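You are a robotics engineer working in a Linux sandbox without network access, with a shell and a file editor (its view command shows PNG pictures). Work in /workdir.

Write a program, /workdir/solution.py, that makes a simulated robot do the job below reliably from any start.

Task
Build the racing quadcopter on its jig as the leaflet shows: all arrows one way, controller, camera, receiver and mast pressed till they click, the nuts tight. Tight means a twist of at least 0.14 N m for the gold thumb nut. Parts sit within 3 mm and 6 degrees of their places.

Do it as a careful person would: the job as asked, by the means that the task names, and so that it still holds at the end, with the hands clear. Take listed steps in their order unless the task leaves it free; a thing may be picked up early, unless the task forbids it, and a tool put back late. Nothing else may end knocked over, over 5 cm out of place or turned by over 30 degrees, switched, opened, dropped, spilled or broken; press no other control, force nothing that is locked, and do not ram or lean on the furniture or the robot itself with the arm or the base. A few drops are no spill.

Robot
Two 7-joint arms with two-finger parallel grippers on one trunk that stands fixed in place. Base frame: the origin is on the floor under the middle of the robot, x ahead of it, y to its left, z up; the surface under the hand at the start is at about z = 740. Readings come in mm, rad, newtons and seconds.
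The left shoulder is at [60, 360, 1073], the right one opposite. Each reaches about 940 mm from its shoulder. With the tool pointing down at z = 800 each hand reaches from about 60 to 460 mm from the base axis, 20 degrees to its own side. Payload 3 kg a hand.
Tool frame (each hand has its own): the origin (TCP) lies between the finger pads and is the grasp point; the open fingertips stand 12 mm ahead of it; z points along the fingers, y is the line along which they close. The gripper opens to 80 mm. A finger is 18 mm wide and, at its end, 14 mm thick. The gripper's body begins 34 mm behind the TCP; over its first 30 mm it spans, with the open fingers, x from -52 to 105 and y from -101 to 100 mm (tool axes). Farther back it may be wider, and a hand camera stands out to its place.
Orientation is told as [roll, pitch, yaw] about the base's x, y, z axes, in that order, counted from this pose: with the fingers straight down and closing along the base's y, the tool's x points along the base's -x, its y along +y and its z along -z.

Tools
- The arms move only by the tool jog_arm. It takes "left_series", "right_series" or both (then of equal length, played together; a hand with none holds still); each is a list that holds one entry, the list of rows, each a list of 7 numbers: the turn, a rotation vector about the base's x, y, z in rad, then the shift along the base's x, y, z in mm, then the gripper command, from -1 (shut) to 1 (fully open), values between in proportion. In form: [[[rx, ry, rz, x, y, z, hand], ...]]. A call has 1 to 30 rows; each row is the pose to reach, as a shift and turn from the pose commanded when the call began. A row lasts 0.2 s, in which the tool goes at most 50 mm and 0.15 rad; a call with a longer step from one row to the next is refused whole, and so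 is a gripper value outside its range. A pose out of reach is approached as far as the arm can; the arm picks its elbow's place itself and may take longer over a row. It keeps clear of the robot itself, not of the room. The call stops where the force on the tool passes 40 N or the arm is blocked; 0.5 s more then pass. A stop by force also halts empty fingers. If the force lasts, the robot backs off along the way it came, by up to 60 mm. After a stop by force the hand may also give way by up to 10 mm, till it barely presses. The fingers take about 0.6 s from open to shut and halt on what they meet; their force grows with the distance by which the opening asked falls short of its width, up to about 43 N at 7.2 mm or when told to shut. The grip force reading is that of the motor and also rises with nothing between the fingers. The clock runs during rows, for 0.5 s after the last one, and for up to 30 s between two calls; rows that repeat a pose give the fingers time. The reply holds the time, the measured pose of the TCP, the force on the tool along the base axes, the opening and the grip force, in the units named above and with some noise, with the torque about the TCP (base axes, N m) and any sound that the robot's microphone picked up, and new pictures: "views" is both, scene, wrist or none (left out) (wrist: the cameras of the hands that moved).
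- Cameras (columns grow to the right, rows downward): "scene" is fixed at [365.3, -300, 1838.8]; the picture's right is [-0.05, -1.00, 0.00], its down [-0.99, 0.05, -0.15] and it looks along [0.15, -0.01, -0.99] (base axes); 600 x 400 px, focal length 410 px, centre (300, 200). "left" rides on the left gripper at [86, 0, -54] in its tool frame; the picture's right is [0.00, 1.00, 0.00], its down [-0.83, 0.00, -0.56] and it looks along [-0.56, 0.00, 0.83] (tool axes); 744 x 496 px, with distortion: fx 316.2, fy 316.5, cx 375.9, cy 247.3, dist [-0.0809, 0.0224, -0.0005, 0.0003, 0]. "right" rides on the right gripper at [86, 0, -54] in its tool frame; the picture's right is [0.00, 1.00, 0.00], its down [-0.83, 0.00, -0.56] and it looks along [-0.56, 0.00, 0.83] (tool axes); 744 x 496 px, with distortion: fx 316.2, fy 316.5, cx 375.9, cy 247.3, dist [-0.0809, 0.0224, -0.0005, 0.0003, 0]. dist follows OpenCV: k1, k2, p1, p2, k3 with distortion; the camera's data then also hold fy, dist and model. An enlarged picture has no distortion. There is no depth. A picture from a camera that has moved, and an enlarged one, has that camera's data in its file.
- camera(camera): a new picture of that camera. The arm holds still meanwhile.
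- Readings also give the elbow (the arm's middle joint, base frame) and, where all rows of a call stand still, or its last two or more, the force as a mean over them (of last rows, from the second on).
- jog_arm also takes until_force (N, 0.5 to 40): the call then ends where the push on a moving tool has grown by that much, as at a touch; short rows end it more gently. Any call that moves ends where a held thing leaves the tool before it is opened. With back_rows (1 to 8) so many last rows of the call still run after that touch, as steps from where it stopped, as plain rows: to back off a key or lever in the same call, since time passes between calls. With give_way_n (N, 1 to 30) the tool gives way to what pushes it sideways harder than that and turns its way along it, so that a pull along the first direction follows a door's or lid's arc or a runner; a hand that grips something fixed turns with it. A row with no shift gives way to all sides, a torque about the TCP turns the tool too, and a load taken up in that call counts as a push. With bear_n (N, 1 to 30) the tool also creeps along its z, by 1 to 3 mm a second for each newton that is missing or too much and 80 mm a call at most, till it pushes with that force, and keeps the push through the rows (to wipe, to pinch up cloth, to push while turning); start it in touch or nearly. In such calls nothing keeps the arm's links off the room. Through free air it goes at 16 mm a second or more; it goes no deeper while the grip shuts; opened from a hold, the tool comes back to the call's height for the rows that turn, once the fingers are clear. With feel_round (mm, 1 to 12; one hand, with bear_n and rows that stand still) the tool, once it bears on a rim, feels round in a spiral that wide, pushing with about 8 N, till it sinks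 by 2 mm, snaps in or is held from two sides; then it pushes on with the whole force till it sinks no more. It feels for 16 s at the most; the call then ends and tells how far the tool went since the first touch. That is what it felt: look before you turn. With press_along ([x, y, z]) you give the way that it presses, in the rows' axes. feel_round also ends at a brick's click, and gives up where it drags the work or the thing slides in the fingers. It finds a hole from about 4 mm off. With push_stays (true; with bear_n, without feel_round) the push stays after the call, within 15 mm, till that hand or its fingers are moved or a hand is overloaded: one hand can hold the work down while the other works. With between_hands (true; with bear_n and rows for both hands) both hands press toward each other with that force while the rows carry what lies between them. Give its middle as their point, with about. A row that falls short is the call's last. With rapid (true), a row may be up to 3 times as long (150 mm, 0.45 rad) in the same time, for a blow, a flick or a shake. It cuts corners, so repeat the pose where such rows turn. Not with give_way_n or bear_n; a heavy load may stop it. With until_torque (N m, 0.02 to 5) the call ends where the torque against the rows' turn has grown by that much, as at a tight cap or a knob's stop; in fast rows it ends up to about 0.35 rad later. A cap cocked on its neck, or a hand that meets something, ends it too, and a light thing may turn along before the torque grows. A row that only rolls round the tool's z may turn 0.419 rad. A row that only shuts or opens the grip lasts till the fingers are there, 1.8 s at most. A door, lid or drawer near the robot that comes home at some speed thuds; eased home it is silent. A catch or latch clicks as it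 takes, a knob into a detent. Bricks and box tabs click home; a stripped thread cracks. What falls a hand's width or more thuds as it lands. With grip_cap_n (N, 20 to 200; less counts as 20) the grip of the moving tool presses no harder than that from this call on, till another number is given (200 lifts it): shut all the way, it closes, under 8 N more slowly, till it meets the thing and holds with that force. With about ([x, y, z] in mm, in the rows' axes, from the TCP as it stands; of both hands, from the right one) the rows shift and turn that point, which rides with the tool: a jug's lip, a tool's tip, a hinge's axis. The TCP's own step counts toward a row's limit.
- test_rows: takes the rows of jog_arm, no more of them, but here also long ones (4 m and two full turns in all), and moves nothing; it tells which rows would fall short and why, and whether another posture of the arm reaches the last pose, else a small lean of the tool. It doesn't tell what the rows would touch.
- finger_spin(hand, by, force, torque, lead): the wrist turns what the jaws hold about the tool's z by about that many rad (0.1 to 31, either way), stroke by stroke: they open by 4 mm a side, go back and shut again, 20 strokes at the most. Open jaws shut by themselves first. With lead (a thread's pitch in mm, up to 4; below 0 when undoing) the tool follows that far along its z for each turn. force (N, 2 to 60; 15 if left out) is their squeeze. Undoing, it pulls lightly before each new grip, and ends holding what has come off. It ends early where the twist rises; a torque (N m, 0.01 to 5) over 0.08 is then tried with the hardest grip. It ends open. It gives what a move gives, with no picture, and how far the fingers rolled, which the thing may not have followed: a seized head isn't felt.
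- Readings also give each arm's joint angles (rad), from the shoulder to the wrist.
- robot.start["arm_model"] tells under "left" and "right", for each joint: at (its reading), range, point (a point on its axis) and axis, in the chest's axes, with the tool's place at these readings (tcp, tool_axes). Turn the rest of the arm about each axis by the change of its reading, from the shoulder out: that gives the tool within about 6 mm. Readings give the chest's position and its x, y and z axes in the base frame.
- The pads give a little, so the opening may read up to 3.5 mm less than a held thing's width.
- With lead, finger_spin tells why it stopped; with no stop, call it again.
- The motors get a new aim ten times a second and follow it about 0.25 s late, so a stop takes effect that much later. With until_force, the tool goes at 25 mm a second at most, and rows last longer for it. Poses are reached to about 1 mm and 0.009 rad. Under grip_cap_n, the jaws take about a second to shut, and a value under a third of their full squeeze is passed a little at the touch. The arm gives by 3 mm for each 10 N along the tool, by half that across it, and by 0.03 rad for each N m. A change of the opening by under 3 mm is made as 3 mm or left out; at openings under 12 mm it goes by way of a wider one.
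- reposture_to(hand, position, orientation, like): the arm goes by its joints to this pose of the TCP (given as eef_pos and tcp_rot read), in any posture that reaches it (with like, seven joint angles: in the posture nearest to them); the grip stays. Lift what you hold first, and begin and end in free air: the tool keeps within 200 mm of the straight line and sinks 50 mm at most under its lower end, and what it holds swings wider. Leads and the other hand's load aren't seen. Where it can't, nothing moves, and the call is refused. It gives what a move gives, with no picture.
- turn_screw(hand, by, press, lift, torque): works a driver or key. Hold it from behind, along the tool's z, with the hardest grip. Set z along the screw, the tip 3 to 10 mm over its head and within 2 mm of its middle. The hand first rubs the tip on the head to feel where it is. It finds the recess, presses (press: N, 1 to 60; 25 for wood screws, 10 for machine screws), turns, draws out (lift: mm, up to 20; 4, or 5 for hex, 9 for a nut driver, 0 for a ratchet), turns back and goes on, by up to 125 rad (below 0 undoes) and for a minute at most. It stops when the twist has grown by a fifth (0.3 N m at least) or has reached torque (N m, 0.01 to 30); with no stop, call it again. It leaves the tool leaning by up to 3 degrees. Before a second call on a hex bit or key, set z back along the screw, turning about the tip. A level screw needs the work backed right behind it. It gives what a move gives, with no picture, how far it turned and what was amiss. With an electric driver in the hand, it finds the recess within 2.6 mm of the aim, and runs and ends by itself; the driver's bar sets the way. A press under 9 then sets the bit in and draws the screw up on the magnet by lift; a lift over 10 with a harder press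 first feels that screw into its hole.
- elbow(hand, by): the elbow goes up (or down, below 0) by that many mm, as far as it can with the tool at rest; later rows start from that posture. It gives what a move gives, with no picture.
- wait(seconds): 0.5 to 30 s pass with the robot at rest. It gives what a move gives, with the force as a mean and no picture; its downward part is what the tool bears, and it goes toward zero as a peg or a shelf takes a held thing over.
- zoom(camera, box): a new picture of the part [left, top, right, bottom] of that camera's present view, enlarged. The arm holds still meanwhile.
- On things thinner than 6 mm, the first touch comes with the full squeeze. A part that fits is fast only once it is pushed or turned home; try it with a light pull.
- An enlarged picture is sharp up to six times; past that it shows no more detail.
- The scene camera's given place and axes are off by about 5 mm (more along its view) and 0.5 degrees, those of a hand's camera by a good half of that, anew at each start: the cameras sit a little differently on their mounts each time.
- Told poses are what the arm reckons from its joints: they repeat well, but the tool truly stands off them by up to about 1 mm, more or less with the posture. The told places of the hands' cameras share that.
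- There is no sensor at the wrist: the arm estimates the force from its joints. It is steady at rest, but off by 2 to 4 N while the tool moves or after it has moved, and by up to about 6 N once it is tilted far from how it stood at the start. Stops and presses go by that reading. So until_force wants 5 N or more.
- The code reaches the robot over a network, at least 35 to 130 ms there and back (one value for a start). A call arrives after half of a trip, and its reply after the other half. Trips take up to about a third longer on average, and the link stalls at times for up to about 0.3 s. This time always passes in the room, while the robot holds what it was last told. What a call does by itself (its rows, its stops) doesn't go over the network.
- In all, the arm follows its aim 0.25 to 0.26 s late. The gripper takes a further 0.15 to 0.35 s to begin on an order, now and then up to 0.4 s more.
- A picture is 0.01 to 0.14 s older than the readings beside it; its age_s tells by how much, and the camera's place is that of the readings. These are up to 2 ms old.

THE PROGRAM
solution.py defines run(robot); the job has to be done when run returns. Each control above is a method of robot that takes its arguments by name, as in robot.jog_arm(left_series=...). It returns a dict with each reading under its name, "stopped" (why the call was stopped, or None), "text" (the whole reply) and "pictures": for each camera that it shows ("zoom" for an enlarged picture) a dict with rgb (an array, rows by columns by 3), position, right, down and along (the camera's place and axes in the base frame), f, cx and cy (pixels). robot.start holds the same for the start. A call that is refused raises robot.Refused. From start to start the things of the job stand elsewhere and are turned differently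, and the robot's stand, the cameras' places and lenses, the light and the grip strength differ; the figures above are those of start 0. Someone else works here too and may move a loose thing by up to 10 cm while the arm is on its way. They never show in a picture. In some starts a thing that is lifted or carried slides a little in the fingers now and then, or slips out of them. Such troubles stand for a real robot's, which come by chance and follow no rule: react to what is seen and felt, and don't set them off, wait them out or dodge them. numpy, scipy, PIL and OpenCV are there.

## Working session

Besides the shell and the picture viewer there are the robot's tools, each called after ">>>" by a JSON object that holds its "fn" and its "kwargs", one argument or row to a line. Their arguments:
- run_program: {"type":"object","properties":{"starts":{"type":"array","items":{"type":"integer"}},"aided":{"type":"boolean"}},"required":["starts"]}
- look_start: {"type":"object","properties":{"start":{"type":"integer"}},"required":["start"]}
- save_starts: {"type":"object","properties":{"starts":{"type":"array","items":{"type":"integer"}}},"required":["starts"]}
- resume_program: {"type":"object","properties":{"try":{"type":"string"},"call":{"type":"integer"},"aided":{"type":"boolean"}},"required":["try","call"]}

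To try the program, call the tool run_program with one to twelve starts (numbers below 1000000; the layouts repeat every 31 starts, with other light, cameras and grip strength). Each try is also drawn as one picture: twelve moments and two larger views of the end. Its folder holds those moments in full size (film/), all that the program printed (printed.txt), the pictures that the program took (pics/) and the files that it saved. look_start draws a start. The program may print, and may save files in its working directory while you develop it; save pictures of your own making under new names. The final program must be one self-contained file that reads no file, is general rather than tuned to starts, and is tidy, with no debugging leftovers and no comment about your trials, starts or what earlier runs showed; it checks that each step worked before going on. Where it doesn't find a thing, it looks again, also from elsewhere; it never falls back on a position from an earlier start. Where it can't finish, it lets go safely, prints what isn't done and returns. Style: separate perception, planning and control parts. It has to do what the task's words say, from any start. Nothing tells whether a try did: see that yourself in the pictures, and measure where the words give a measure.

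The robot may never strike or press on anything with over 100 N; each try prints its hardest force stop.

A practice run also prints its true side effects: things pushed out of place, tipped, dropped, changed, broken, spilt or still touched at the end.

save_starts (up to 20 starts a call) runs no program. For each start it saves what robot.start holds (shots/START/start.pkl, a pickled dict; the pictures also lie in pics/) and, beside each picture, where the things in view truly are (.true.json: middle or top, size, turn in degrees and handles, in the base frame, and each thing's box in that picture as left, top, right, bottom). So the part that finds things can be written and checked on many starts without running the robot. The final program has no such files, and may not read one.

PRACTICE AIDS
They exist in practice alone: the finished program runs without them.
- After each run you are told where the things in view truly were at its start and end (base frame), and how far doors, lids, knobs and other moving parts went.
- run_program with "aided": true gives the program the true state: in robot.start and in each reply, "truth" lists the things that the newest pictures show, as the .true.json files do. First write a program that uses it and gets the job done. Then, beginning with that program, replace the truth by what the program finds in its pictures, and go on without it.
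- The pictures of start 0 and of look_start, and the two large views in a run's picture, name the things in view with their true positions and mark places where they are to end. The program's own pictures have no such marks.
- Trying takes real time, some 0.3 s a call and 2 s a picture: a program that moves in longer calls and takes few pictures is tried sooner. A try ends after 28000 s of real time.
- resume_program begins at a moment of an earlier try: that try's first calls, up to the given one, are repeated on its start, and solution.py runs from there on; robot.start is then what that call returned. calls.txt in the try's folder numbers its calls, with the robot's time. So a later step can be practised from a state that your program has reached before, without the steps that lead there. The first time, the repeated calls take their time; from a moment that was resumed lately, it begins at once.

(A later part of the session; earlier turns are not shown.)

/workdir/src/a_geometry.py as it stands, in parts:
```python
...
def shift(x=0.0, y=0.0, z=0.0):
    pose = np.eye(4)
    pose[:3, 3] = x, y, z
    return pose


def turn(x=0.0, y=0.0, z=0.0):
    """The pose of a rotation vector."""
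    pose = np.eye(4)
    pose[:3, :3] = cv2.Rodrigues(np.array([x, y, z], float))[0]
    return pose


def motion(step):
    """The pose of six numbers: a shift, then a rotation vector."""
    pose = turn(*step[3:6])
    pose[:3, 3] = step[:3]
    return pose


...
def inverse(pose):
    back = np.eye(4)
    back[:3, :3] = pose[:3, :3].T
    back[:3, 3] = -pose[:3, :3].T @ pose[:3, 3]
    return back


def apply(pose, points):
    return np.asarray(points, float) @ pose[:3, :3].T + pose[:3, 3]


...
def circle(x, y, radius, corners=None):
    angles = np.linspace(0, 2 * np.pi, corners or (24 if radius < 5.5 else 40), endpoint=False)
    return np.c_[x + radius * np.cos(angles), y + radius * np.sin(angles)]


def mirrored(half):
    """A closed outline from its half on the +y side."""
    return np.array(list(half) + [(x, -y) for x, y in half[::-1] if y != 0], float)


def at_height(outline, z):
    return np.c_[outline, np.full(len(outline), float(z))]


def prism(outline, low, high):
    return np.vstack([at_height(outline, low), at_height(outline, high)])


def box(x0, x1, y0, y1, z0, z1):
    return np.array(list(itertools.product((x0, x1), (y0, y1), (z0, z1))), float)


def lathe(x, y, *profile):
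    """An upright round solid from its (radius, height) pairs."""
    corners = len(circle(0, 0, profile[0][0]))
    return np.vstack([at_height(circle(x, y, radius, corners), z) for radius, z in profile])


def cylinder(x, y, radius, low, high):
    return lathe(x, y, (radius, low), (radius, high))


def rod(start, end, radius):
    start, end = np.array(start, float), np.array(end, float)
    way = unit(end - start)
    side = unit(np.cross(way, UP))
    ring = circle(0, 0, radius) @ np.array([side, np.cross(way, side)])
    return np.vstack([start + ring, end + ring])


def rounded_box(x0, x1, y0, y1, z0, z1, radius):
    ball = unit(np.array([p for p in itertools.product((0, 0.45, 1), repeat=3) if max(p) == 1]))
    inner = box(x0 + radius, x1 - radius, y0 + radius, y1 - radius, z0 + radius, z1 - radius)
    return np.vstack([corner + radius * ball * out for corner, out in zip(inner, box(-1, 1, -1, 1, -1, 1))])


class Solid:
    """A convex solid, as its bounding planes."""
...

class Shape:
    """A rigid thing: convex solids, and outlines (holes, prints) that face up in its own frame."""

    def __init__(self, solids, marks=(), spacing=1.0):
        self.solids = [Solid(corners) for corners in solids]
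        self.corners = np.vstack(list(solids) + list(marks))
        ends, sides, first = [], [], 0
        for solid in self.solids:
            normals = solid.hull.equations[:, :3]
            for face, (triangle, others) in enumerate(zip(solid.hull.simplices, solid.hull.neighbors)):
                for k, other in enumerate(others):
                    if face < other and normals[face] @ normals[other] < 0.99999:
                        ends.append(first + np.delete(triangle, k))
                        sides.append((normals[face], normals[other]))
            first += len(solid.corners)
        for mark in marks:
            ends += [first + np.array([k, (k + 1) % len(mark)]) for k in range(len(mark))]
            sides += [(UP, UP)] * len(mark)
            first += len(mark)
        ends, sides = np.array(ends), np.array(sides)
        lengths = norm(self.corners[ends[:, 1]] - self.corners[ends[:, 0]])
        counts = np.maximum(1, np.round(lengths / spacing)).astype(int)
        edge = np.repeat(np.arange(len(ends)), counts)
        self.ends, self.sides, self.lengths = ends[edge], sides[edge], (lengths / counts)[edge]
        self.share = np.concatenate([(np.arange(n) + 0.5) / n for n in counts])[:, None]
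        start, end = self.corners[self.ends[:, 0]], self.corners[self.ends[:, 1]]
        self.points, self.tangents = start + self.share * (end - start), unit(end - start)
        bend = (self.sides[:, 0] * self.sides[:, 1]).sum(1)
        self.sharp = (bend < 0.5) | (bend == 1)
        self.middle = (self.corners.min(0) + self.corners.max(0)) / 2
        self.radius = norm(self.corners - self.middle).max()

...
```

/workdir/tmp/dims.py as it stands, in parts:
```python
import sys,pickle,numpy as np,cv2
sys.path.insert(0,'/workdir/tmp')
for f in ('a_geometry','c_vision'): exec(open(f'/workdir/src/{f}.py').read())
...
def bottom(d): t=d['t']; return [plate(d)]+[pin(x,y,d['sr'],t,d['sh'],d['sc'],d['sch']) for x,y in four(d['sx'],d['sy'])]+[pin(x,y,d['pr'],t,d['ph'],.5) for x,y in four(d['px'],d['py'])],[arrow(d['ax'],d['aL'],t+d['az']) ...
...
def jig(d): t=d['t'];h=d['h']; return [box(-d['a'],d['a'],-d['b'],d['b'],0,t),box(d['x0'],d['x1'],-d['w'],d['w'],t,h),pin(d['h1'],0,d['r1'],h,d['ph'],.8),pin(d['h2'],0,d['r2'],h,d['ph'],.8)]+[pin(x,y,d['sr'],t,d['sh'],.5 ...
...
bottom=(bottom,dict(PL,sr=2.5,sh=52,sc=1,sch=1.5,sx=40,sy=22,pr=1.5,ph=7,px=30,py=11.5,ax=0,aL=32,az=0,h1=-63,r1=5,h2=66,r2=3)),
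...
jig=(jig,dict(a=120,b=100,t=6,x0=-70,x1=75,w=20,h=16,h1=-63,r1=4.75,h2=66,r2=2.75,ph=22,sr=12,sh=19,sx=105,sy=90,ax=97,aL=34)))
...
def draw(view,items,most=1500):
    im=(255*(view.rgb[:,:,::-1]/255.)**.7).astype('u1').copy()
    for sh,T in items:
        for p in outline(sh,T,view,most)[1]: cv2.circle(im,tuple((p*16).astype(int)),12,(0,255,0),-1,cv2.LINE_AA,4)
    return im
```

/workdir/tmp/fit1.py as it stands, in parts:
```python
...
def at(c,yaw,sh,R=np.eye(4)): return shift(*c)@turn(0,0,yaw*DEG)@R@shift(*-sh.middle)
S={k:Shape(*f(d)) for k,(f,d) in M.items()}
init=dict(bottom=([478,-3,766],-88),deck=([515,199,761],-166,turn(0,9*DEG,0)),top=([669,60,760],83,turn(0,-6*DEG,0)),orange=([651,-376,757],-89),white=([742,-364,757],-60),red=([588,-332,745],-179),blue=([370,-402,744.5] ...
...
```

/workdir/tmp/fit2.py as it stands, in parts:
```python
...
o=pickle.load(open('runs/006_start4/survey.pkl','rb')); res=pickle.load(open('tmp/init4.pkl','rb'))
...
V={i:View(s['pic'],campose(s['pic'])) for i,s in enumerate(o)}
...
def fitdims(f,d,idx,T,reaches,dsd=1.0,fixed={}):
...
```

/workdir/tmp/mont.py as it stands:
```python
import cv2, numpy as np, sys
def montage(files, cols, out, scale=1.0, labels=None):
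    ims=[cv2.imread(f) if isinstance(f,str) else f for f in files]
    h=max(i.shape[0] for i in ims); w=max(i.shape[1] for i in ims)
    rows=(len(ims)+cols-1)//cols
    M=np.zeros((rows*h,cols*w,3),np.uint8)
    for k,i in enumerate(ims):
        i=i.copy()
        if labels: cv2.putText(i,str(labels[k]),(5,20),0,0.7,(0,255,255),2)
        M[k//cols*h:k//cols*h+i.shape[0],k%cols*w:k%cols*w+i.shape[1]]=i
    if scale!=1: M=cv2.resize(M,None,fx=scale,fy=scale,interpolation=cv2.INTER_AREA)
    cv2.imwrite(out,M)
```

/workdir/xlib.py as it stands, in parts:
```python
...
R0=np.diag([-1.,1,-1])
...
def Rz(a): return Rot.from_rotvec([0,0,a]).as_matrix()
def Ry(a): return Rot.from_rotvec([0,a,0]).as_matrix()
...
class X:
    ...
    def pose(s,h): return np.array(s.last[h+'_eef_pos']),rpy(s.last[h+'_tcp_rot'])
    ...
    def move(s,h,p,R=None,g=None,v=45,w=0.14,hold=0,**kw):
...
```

View /workdir/tmp/m.png

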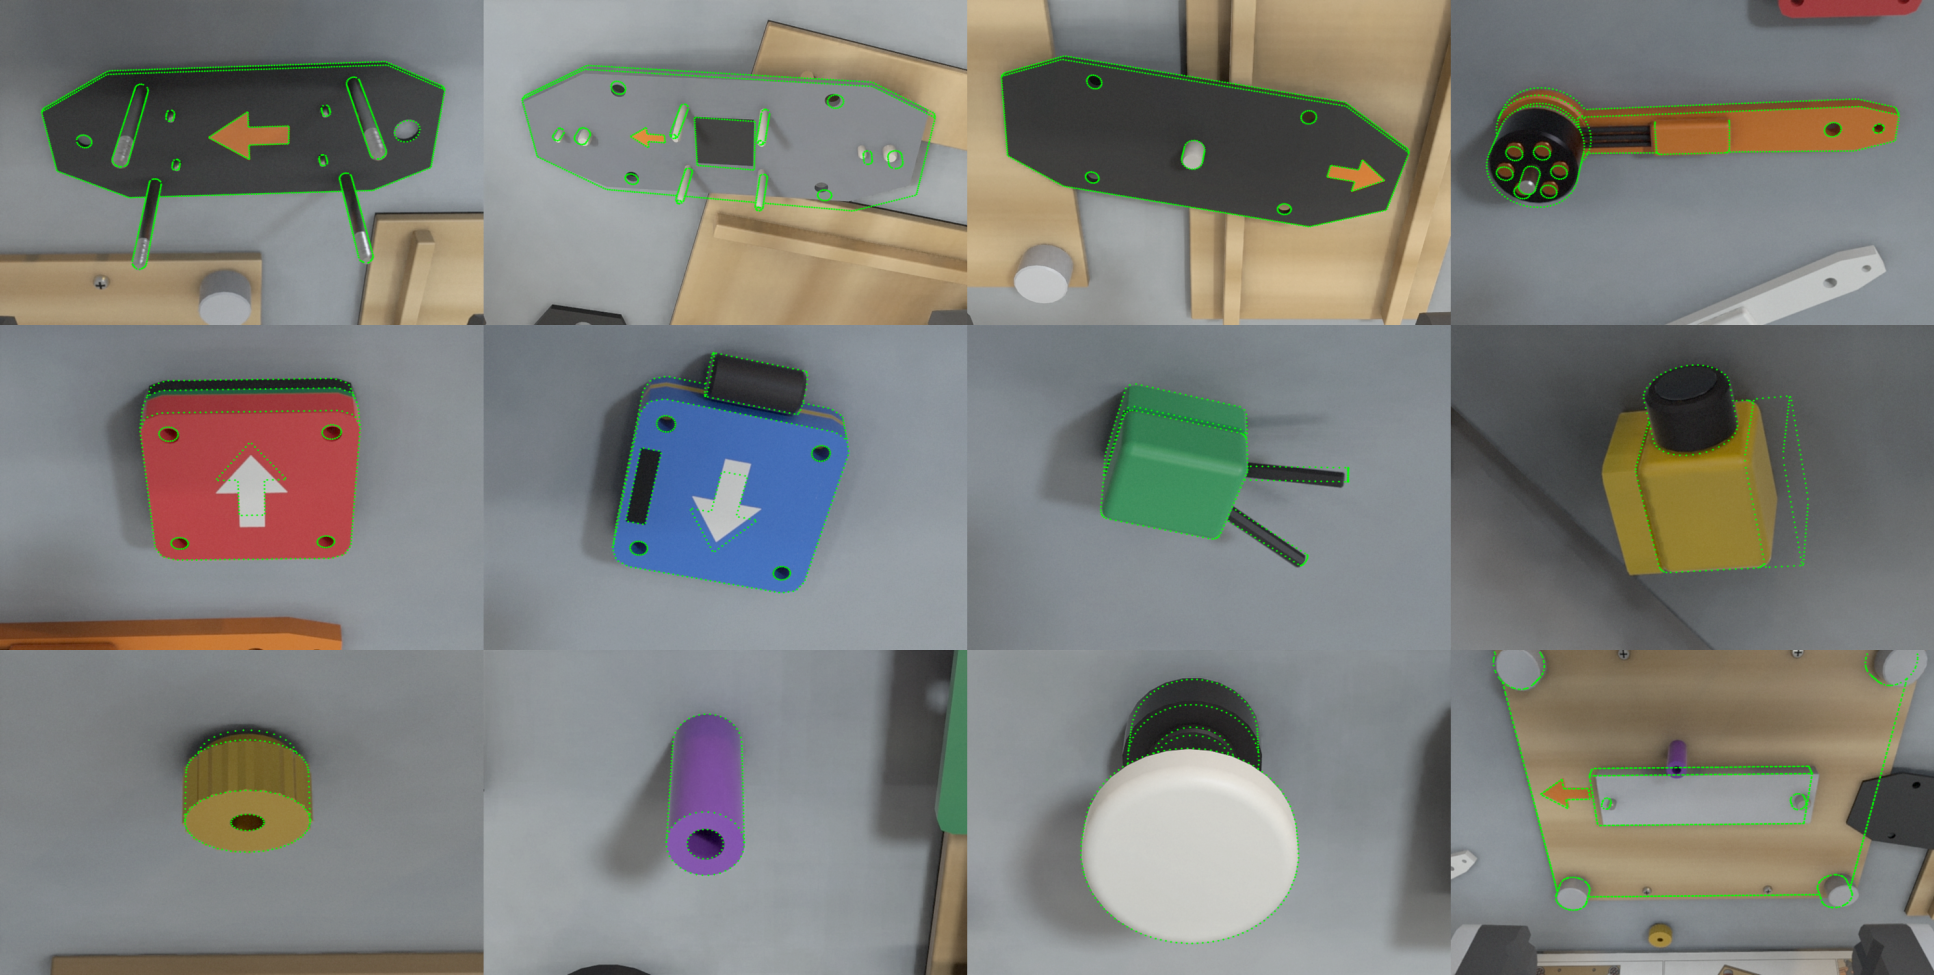

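```bash
cd /workdir; sed -i "s#sys.path.insert(0,'/workdir/tmp')#sys.path[:0]=['/workdir/tmp','/workdir']#" tmp/dims.py
python3 tmp/fit2.py
```

```text
bottom 0.86 -0.29 x0=-74.96 y0=17.99 x1=-51.97 w=28.99 x2=51.95 x3=79.95 y3=13.98 t=2.92 sr=2.51 sh=52.38 sc=0.98 sch=1.20 sx=40.00 sy=21.99 pr=1.15 ph=7.39 px=30.00 py=11.63 ax=0.03 aL=32.28 az=0.18 h1=-62.96 r1=5.24 h2=65.98 r2=3.23
deck 0.76 -0.04 x0=-75.07 y0=17.99 x1=-52.04 w=29.01 x2=52.06 x3=80.08 y3=14.00 t=3.05 pr=1.56 ph=22.48 px=15.25 g0=-64.04 g1=-53.57 g2=56.03 g3=66.50 gr0=2.44 gr1=1.45 gh=8.10 ax=31.02 aL=14.08 q=11.57 qz=3.20 sr=2.74 sx=40.00 sy=21.96
top 0.91 -0.21 x0=-74.94 y0=17.97 x1=-51.95 w=29.00 x2=52.00 x3=80.01 y3=13.98 t=3.07 px=0.02 pr=4.00 ph=12.24 pc=1.06 ax=64.02 aL=22.27 sr=2.82 sx=40.00 sy=21.99
orange 0.88 -0.29 t=4.93 m=95.03 x0=-20.81 y0=4.94 x1=-7.99 y1=8.43 y2=7.04 dr=15.26 e0=33.69 e1=59.38 ew=5.74 eh=9.81 mr=13.71 m0=10.00 m1=23.71 br=11.73 sh=33.60 r1=2.67 h2=-14.87 r2=1.75 or=2.55 oR=8.43
red 0.97 -0.31 a=20.53 b=20.52 c=4.05 e=1.19 z0=4.30 t=9.99 ax=0.01 aL=20.15 r=1.91 px=15.25
blue 0.95 -0.29 a=20.53 c=4.05 e=1.18 t=9.03 ax=0.00 aL=20.15 r=1.89 px=15.25 cx=-24.93 cl=8.94 cz=4.49 cr=4.34 s=8.99 s0=-15.01 s1=-18.99
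green 0.92 -0.49 a=10.75 b=9.31 z0=6.60 t=16.00 r=1.28 a2=10.53 b2=8.96 c=0.47 y0=5.24 za=11.69 x1=-26.62 y1=10.86 zb=15.46 ar=1.33
yellow 0.96 -0.43 a=11.01 b=9.50 z0=5.48 t=24.00 r=2.16 a2=10.90 b2=9.34 c=1.28 lz=14.48 lr=6.84 lx=20.01 lc=0.98
nut 0.85 0.11 r=10.20 z0=2.08 t=12.00 r0=7.16 h=2.72
standoff 0.95 -0.38 r=5.97 t=30.00 h=2.92
mast 0.9 -0.31 r=19.00 c=2.95 t=43.99 z2=36.01 r0=13.97 z0=9.49 r1=8.58 z1=12.22 rs=3.96
jig 0.56 0.03 a=118.69 b=100.00 t=6.00 x0=-72.58 x1=73.79 w=19.41 h=16.23 h1=-63.82 r1=4.84 h2=65.15 r2=3.01 ph=22.23 sr=11.54 sh=20.01 sx=103.04 sy=87.56 ax=95.05 aL=34.37
white 0.8 -0.2 t=4.90 m=94.95 x0=-20.84 y0=5.00 x1=-7.90 y1=8.50 y2=7.20 dr=15.10 e0=34.43 e1=58.59 ew=7.29 eh=8.72 mr=13.56 m0=9.64 m1=25.99 br=12.20 sh=34.60 r1=2.68 h2=-14.90 r2=1.76 or=2.53 oR=8.32
```

```bash
cd /workdir; cat > tmp/fit3.py <<'E'
__name__='x'
exec(open('/workdir/tmp/fit2.py').read())
res,D=pickle.load(open('tmp/fit4.pkl','rb'))
def go(k,f,d,fixed,reaches=[2,1.5,1,1,.6,.4,.3,.3]):
    idx=[i for i,s in enumerate(o) if s['name']==k]
    d,sc,b=fitdims(f,d,idx,res,reaches,fixed=fixed); D[k]=d
    print(k,round(sc,2),round(b,2),' '.join(f'{a}={b:.2f}' for a,b in d.items())); return Shape(*f(d))
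go('bottom',bottom,dict(D['bottom'],px=29.6,py=11.3),dict(sx=.01),[.6,.4,.3,.3])
def jig2(d):
    a,b=jig(d); t=d['t']
    a[0]=box(d['a0'],d['a1'],-d['b'],d['b'],0,t)
    return a,b
d=dict(D['jig'],a0=-120,a1=120,h1=-63,h2=66,x0=-71,x1=74,sx=105,sy=89,b=102,ax=97)
s=go('jig',jig2,d,dict(h1=.02,h2=.02,t=.05,a0=3,a1=3,b=3,sx=3,sy=3),[4,4,4,3,3,2,2,1.5,1,1,.6,.4])
ims=[draw(V[i],[(s,res[i])]) for i in (25,28)]
s=go('white',arm,D['orange'],dict(m=.02,t=.1))
s=go('orange',arm,dict(D['orange'],m1=24),dict(m=.02,t=.1))
ims+=[draw(V[i],[(s,res[i])]) for i in (20,)]
ims+=[draw(V[i],[(Shape(*bottom(D['bottom'])),res[i])]) for i in (33,)]
pickle.dump((res,D),open('tmp/fit5.pkl','wb'))
montage(ims,2,'tmp/m.png',1)
# hand-eye bundle from per-view poses
from scipy.optimize import least_squares
for hand in ('right','left'):
  for mode in ('cam','tcp'):
    names=[k for k in ('bottom','red','blue','orange','jig','deck','top','yellow','green') if any(s['name']==k and s['hand']==hand for s in o)]
    idx=[i for i,s in enumerate(o) if s['name'] in names]
    def base(i):
        if mode=='cam': return V[i].camera
        T=np.eye(4); T[:3,3],T[:3,:3]=o[i]['pose']; X=np.eye(4); X[:3,:3]=np.array([[0,1,0],[-.827,0,-.5622],[-.5622,0,.827]]).T; X[:3,3]=86,0,-54
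        return T@X
    def r(x):
        out=[]
        for k in names:
            P=np.array([apply(base(i)@motion(x)@inverse(V[i].camera),res[i][:3,3]) for i in idx if o[i]['name']==k]); out.append(P-P.mean(0))
        return np.vstack(out)
    s=least_squares(lambda x:np.r_[r(x).ravel()/.4,x[:3]/2,x[3:]/.005],np.zeros(6),x_scale=[1,1,1,.01,.01,.01],loss='soft_l1')
    print(hand,mode,s.x[:3],s.x[3:]*1000,r(s.x).std(0),r(np.zeros(6)).std(0))
    if hand=='right':
        for k in names: print('   ',k,np.mean([apply(base(i)@motion(s.x)@inverse(V[i].camera),res[i][:3,3]) for i in idx if o[i]['name']==k],0))
E
python3 tmp/fit3.py
```

```text
bottom 0.88 -0.3 x0=-74.96 y0=17.99 x1=-51.96 w=28.99 x2=51.94 x3=79.94 y3=13.98 t=2.93 sr=2.51 sh=52.37 sc=0.99 sch=1.21 sx=40.00 sy=21.99 pr=0.98 ph=8.25 px=29.42 py=11.36 ax=0.03 aL=32.28 az=0.17 h1=-62.95 r1=5.24 h2=65.98 r2=3.23
jig 0.83 -0.08 a=118.69 b=105.17 t=5.99 x0=-71.03 x1=73.75 w=19.58 h=17.36 h1=-63.00 r1=5.18 h2=66.00 r2=3.23 ph=22.81 sr=11.60 sh=20.81 sx=106.50 sy=88.79 ax=98.70 aL=35.22 a0=-123.13 a1=122.94
white 0.88 -0.17 t=4.95 m=95.03 x0=-20.79 y0=4.97 x1=-7.99 y1=8.42 y2=7.06 dr=15.31 e0=33.69 e1=59.48 ew=5.37 eh=10.13 mr=13.70 m0=10.14 m1=23.73 br=11.95 sh=33.60 r1=2.66 h2=-14.85 r2=1.75 or=2.58 oR=8.42
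orange 0.88 -0.28 t=4.93 m=95.03 x0=-20.80 y0=4.94 x1=-7.98 y1=8.43 y2=7.04 dr=15.25 e0=33.68 e1=59.40 ew=5.73 eh=9.81 mr=13.72 m0=10.00 m1=23.68 br=11.66 sh=33.57 r1=2.67 h2=-14.87 r2=1.75 or=2.55 oR=8.43
right cam [ 0.94  2.03 -0.76] [-1.57 -3.84 -1.43] [0.51 0.59 0.48] [0.75 0.92 0.99]
    bottom [476.7   -1.25 739.21]
    red [ 587.29 -332.37  739.49]
    blue [ 373.29 -403.57  739.1 ]
    orange [ 648.9  -331.34  740.8 ]
    jig [ 647.69 -120.65  742.72]
    yellow [ 432.58 -515.19  749.26]
    green [ 480.34 -445.46  740.42]
right tcp [ 0.27  1.98 -0.93] [-1.78 -1.73 -4.19] [0.57 0.61 0.48] [0.77 0.91 0.94]
    bottom [477.08  -0.24 738.93]
    red [ 587.66 -331.32  739.27]
    blue [ 373.75 -402.4   738.91]
    orange [ 649.12 -330.31  740.66]
    jig [ 647.98 -119.46  742.3 ]
    yellow [ 433.04 -514.76  749.27]
    green [ 480.71 -444.75  740.18]
left cam [ 2.98  2.35 -2.88] [-2.55  2.34 -0.26] [0.17 0.52 0.21] [2.45 1.39 0.48]
left tcp [ 2.83  2.68 -3.17] [-1.72  3.08 -1.14] [0.18 0.56 0.17] [2.54 1.34 0.45]
```

View /workdir/tmp/m.png

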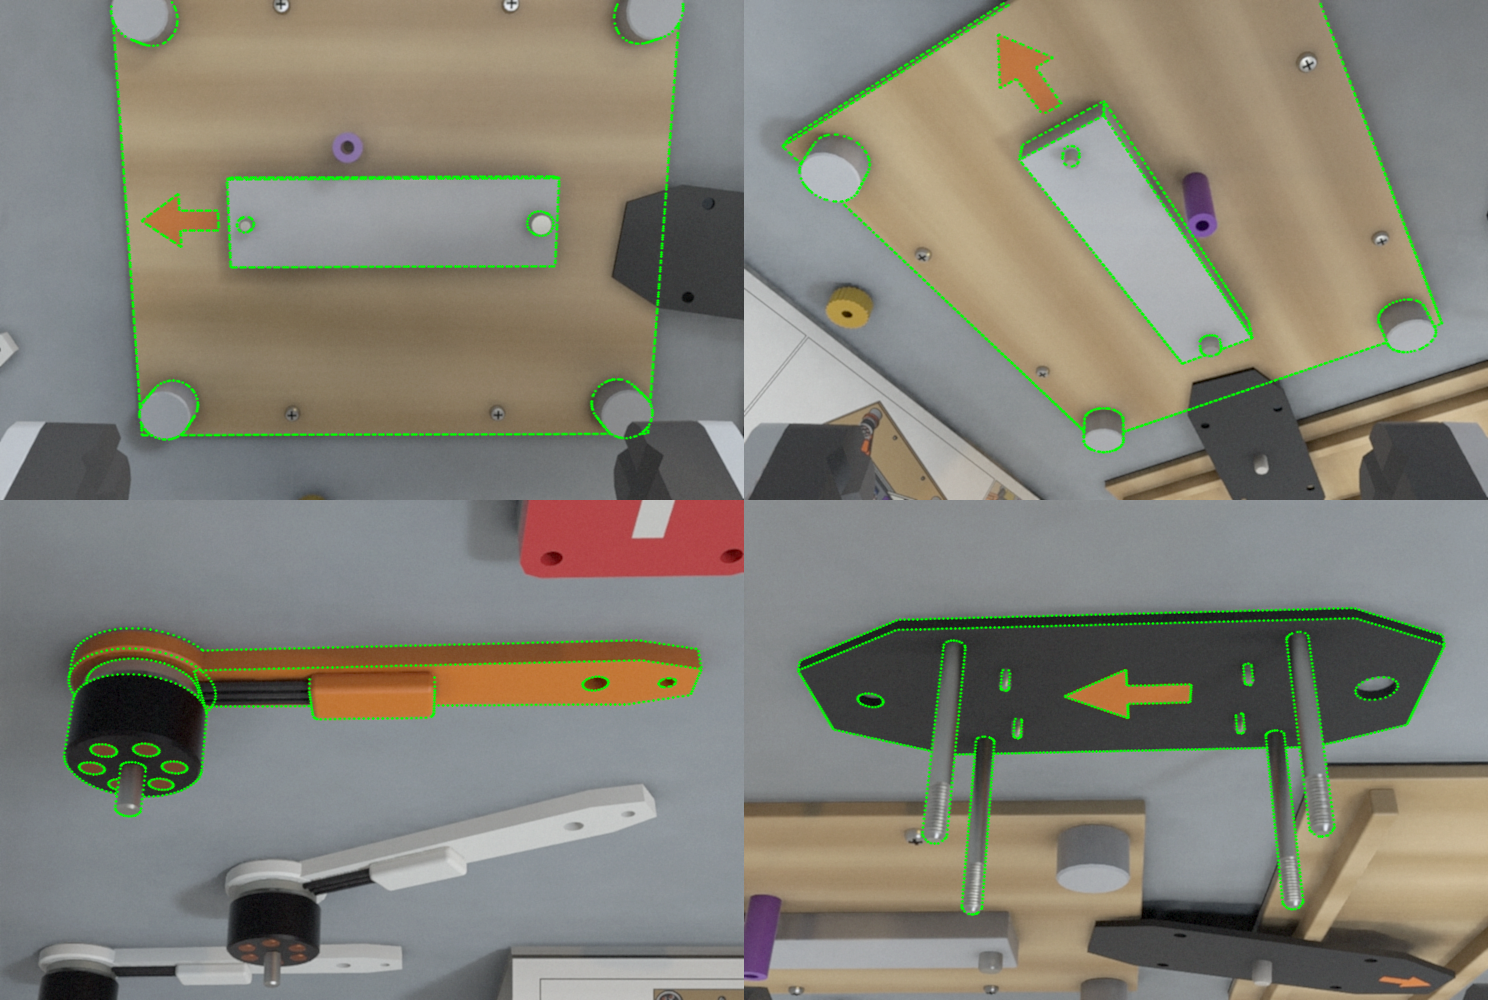

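```bash
cd /workdir
python3 - <<'E'
import re
s=open('/workdir/src/a_geometry.py').read()
old=s[s.index('class Shape:'):s.index('        ends, sides, first = [], [], 0')]
new='''class Shape:
    """A rigid thing: convex solids, and outlines (holes, prints) that face up in its own frame.

    Both come as (colour, corners); the colour is None where it tells nothing.
    """

    def __init__(self, solids, marks=(), spacing=1.0):
        self.colours = [colour for colour, _ in solids]
        self.solids = [Solid(corners) for _, corners in solids]
        self.marks = list(marks)
        self.corners = np.vstack([corners for _, corners in list(solids) + self.marks])
'''
s=s.replace(old,new).replace("        for mark in marks:\n","        for _, mark in marks:\n")
open('/workdir/src/a_geometry.py','w').write(s)
E
sed -i 's/S={k:Shape/S={k:OldShape/' tmp/fit1.py
cat >> tmp/dims.py <<'E'
NewShape=Shape
def Shape(a,b=(),spacing=1.0): return NewShape([(None,x) for x in a],[(None,x) for x in b],spacing)
E
cat > src/b_models.py <<'E'
# =====================================================================================
# The kit. A part's frame has its origin on the underside, x along the arrow and z up.
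# =====================================================================================

def arrow(x, length, z):
    half = [(x - length / 2, 0.13 * length), (x, 0.13 * length), (x, 0.35 * length), (x + length / 2, 0)]
    return at_height(mirrored(half), z)


def hole(x, y, radius, z):
    return None, at_height(circle(x, y, radius), z)


def pin(x, y, radius, low, high, bevel, run=None):
    return lathe(x, y, (radius, low), (radius, high - (run or bevel)), (radius - bevel, high))


def four(x, y):
    return [(x, y), (x, -y), (-x, y), (-x, -y)]


def block(half_x, half_y, bevel, low, high):
    half = [(-half_x, half_y - bevel), (bevel - half_x, half_y), (half_x - bevel, half_y), (half_x, half_y - bevel)]
    return prism(mirrored(half), low, high)


def motor_arm(colour):
    """The origin is at the hole for the stud, and the motor lies along x."""
    return Shape([(colour, prism(mirrored([(-21, 5), (-8, 8.5), (84, 7.1)]), 0, 5)),
                  (colour, cylinder(96, 0, 15.5, 0, 5)), (colour, rounded_box(34, 60, -5.8, 5.8, 3, 10, 1.2)),
                  ("black", box(60, 83, -3.9, 3.9, 4, 6.6)), (None, cylinder(96, 0, 12, 5, 10)),
                  ("black", pin(96, 0, 13.9, 10, 24, 0.8)), (None, pin(96, 0, 2.5, 24, 34, 0.5))],
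                 [hole(0, 0, 2.7, 5), hole(-15, 0, 1.75, 5)] + [hole(96 + x, y, 2.55, 24) for x, y in circle(0, 0, 8.5, 6)])


STUDS = four(40, 22)
POSTS = four(15.25, 15.25)
PLATE = prism(mirrored([(-75, 18), (-52, 29), (52, 29), (80, 14)]), 0, 3)
BOARD = mirrored([(-20.5, 16.5), (-19.33, 19.33), (-16.5, 20.5), (16.5, 20.5), (19.33, 19.33), (20.5, 16.5)])
STUD_HOLES = [hole(x, y, 2.8, 3) for x, y in STUDS]

SHAPES = {
    "jig": Shape(
        [("wood", box(-124.5, 124.5, -106.3, 106.3, 0, 6)), ("grey", box(-71.8, 74.6, -20, 20, 6, 18)),
         (None, pin(-63, 0, 5, 18, 24, 1)), (None, pin(66, 0, 3, 18, 24, 1))]
        + [("grey", pin(x, y, 12, 6, 21, 0.5)) for x, y in four(107.9, 89.9)],
        [("orange", arrow(100, 36, 6))], spacing=2),
    "bottom plate": Shape(
        [("black", PLATE)] + [(None, pin(x, y, 2.5, 3, 52.4, 1, 1.2)) for x, y in STUDS]
        + [(None, pin(x, y, 1.4, 3, 7.6, 0.5)) for x, y in four(29.39, 11.39)],
        [("orange", arrow(0, 32.2, 3.15)), hole(-63, 0, 5.25, 3), hole(66, 0, 3.25, 3)]),
    "orange arm": motor_arm("orange"),
    "white arm": motor_arm("white"),
    "deck plate": Shape(
        [("grey", PLATE)] + [(None, pin(x, y, 1.5, 3, 22.4, 0.6, 1.2)) for x, y in POSTS]
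        + [(None, pin(x, 0, radius, 3, 8, 0.6)) for x, radius in ((-64, 2.5), (-53.5, 1.5), (56, 2.5), (66.5, 1.5))],
        [("orange", arrow(31, 14.1, 3.1)), ("black", at_height(mirrored([(-11.5, 11.5), (11.5, 11.5)]), 3.2))]
        + STUD_HOLES),
    "power board": Shape(
        [("blue", prism(BOARD, 0, 9)), ("black", rod((-25, -9, 4.5), (-25, 9, 4.5), 4.35))],
        [("white", arrow(0, 20.1, 9)), ("black", at_height([(-9, -15), (9, -15), (9, -19), (-9, -19)], 9))]
        + [hole(x, y, 1.9, 9) for x, y in POSTS]),
    "controller": Shape(
        [("red", prism(BOARD, 4.3, 10)), ("black", prism(BOARD, 0, 4.3))],
        [("white", arrow(0, 20.1, 10))] + [hole(x, y, 1.9, 10) for x, y in POSTS]),
    "receiver": Shape(
        [("green", rounded_box(-10.9, 10.9, -9.4, 9.4, 6.4, 16, 1.4)), ("green", block(10.7, 9.2, 0.8, 0, 6.4))]
        + [("black", rod((-10.9, 5.2 * side, 11.7), (-26.8, 10.9 * side, 15.4), 1.3)) for side in (1, -1)]),
    "camera": Shape(
        [("yellow", rounded_box(-11, 11, -9.5, 9.5, 5.5, 24, 2.1)), ("yellow", block(10.9, 9.4, 1.2, 0, 5.5)),
         ("black", apply(shift(0, 0, 14.5) @ turn(0, np.pi / 2, 0), pin(0, 0, 6.9, 11, 20, 1)))]),
    "standoff": Shape([("purple", cylinder(0, 0, 6, 0, 30))], [hole(0, 0, 2.9, 30)]),
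    "top plate": Shape(
        [("black", PLATE), (None, pin(0, 0, 4, 3, 12.2, 1))], [("orange", arrow(64, 22.2, 3.1))] + STUD_HOLES),
    "nut": Shape([("yellow", cylinder(0, 0, 10.1, 2.1, 12)), (None, cylinder(0, 0, 7.2, 0, 2.1))], [hole(0, 0, 2.7, 12)]),
    "mast": Shape(
        [("white", lathe(0, 0, (19, 36), (19, 41), (18.6, 42.5), (17.5, 43.6), (16, 44))),
         ("black", cylinder(0, 0, 14, 0, 9.5)), ("black", cylinder(0, 0, 8.6, 9.5, 12.2)),
         ("black", cylinder(0, 0, 4, 12.2, 36))]),
}
E
cat > solution.py <<'E'
import sys,os
sys.path.insert(0,'/workdir')
from xlib import *
def campose(c,yaw,el):
    R=Rz(yaw)@Ry(np.radians(el-55.85))@R0
    return np.array(c)-R@np.array([86,0,-54.]),R
def run(robot):
    x=X(robot); out=[]; truth={}
    def rec(h,pic,name):
        out.append(dict(name=name,hand=h,pic=pic,pose=x.pose(h),q=x.last[h+'_joint angles'],w=x.last[h+'_width'],elbow=x.last[h+'_elbow']))
    def shot(h,c,yaw,el,name='survey'):
        r=x.move(h,*campose(c,yaw,el),hold=1,views='wrist')
        if h not in r['pictures']: r=robot.camera(camera=h)
        rec(h,r['pictures'][h],name)
        for t in r['truth']: truth[(t['name'],tuple(t['centre']))]=t
    shot('left',[660,230,1100],0,70)
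    shot('left',[470,250,1100],0,70)
    r=robot.zoom(camera='left',box=[130,168,622,496]); rec('left',r['pictures']['zoom'],'finger')
    shot('right',[480,-340,1100],0,70)
    shot('right',[690,-340,1100],0,70)
    shot('right',[650,-120,1100],0,70)
    shot('right',[470,-120,1100],0,70)
    r=robot.zoom(camera='right',box=[130,168,622,496]); rec('right',r['pictures']['zoom'],'finger')
    r=x.move('right',*x.pose('right'),g=-0.5,hold=5)
    r=robot.zoom(camera='right',box=[220,288,532,496]); rec('right',r['pictures']['zoom'],'finger')
    pickle.dump((out,list(truth.values())),open('survey.pkl','wb'))
E
```

```text
(no output)
```

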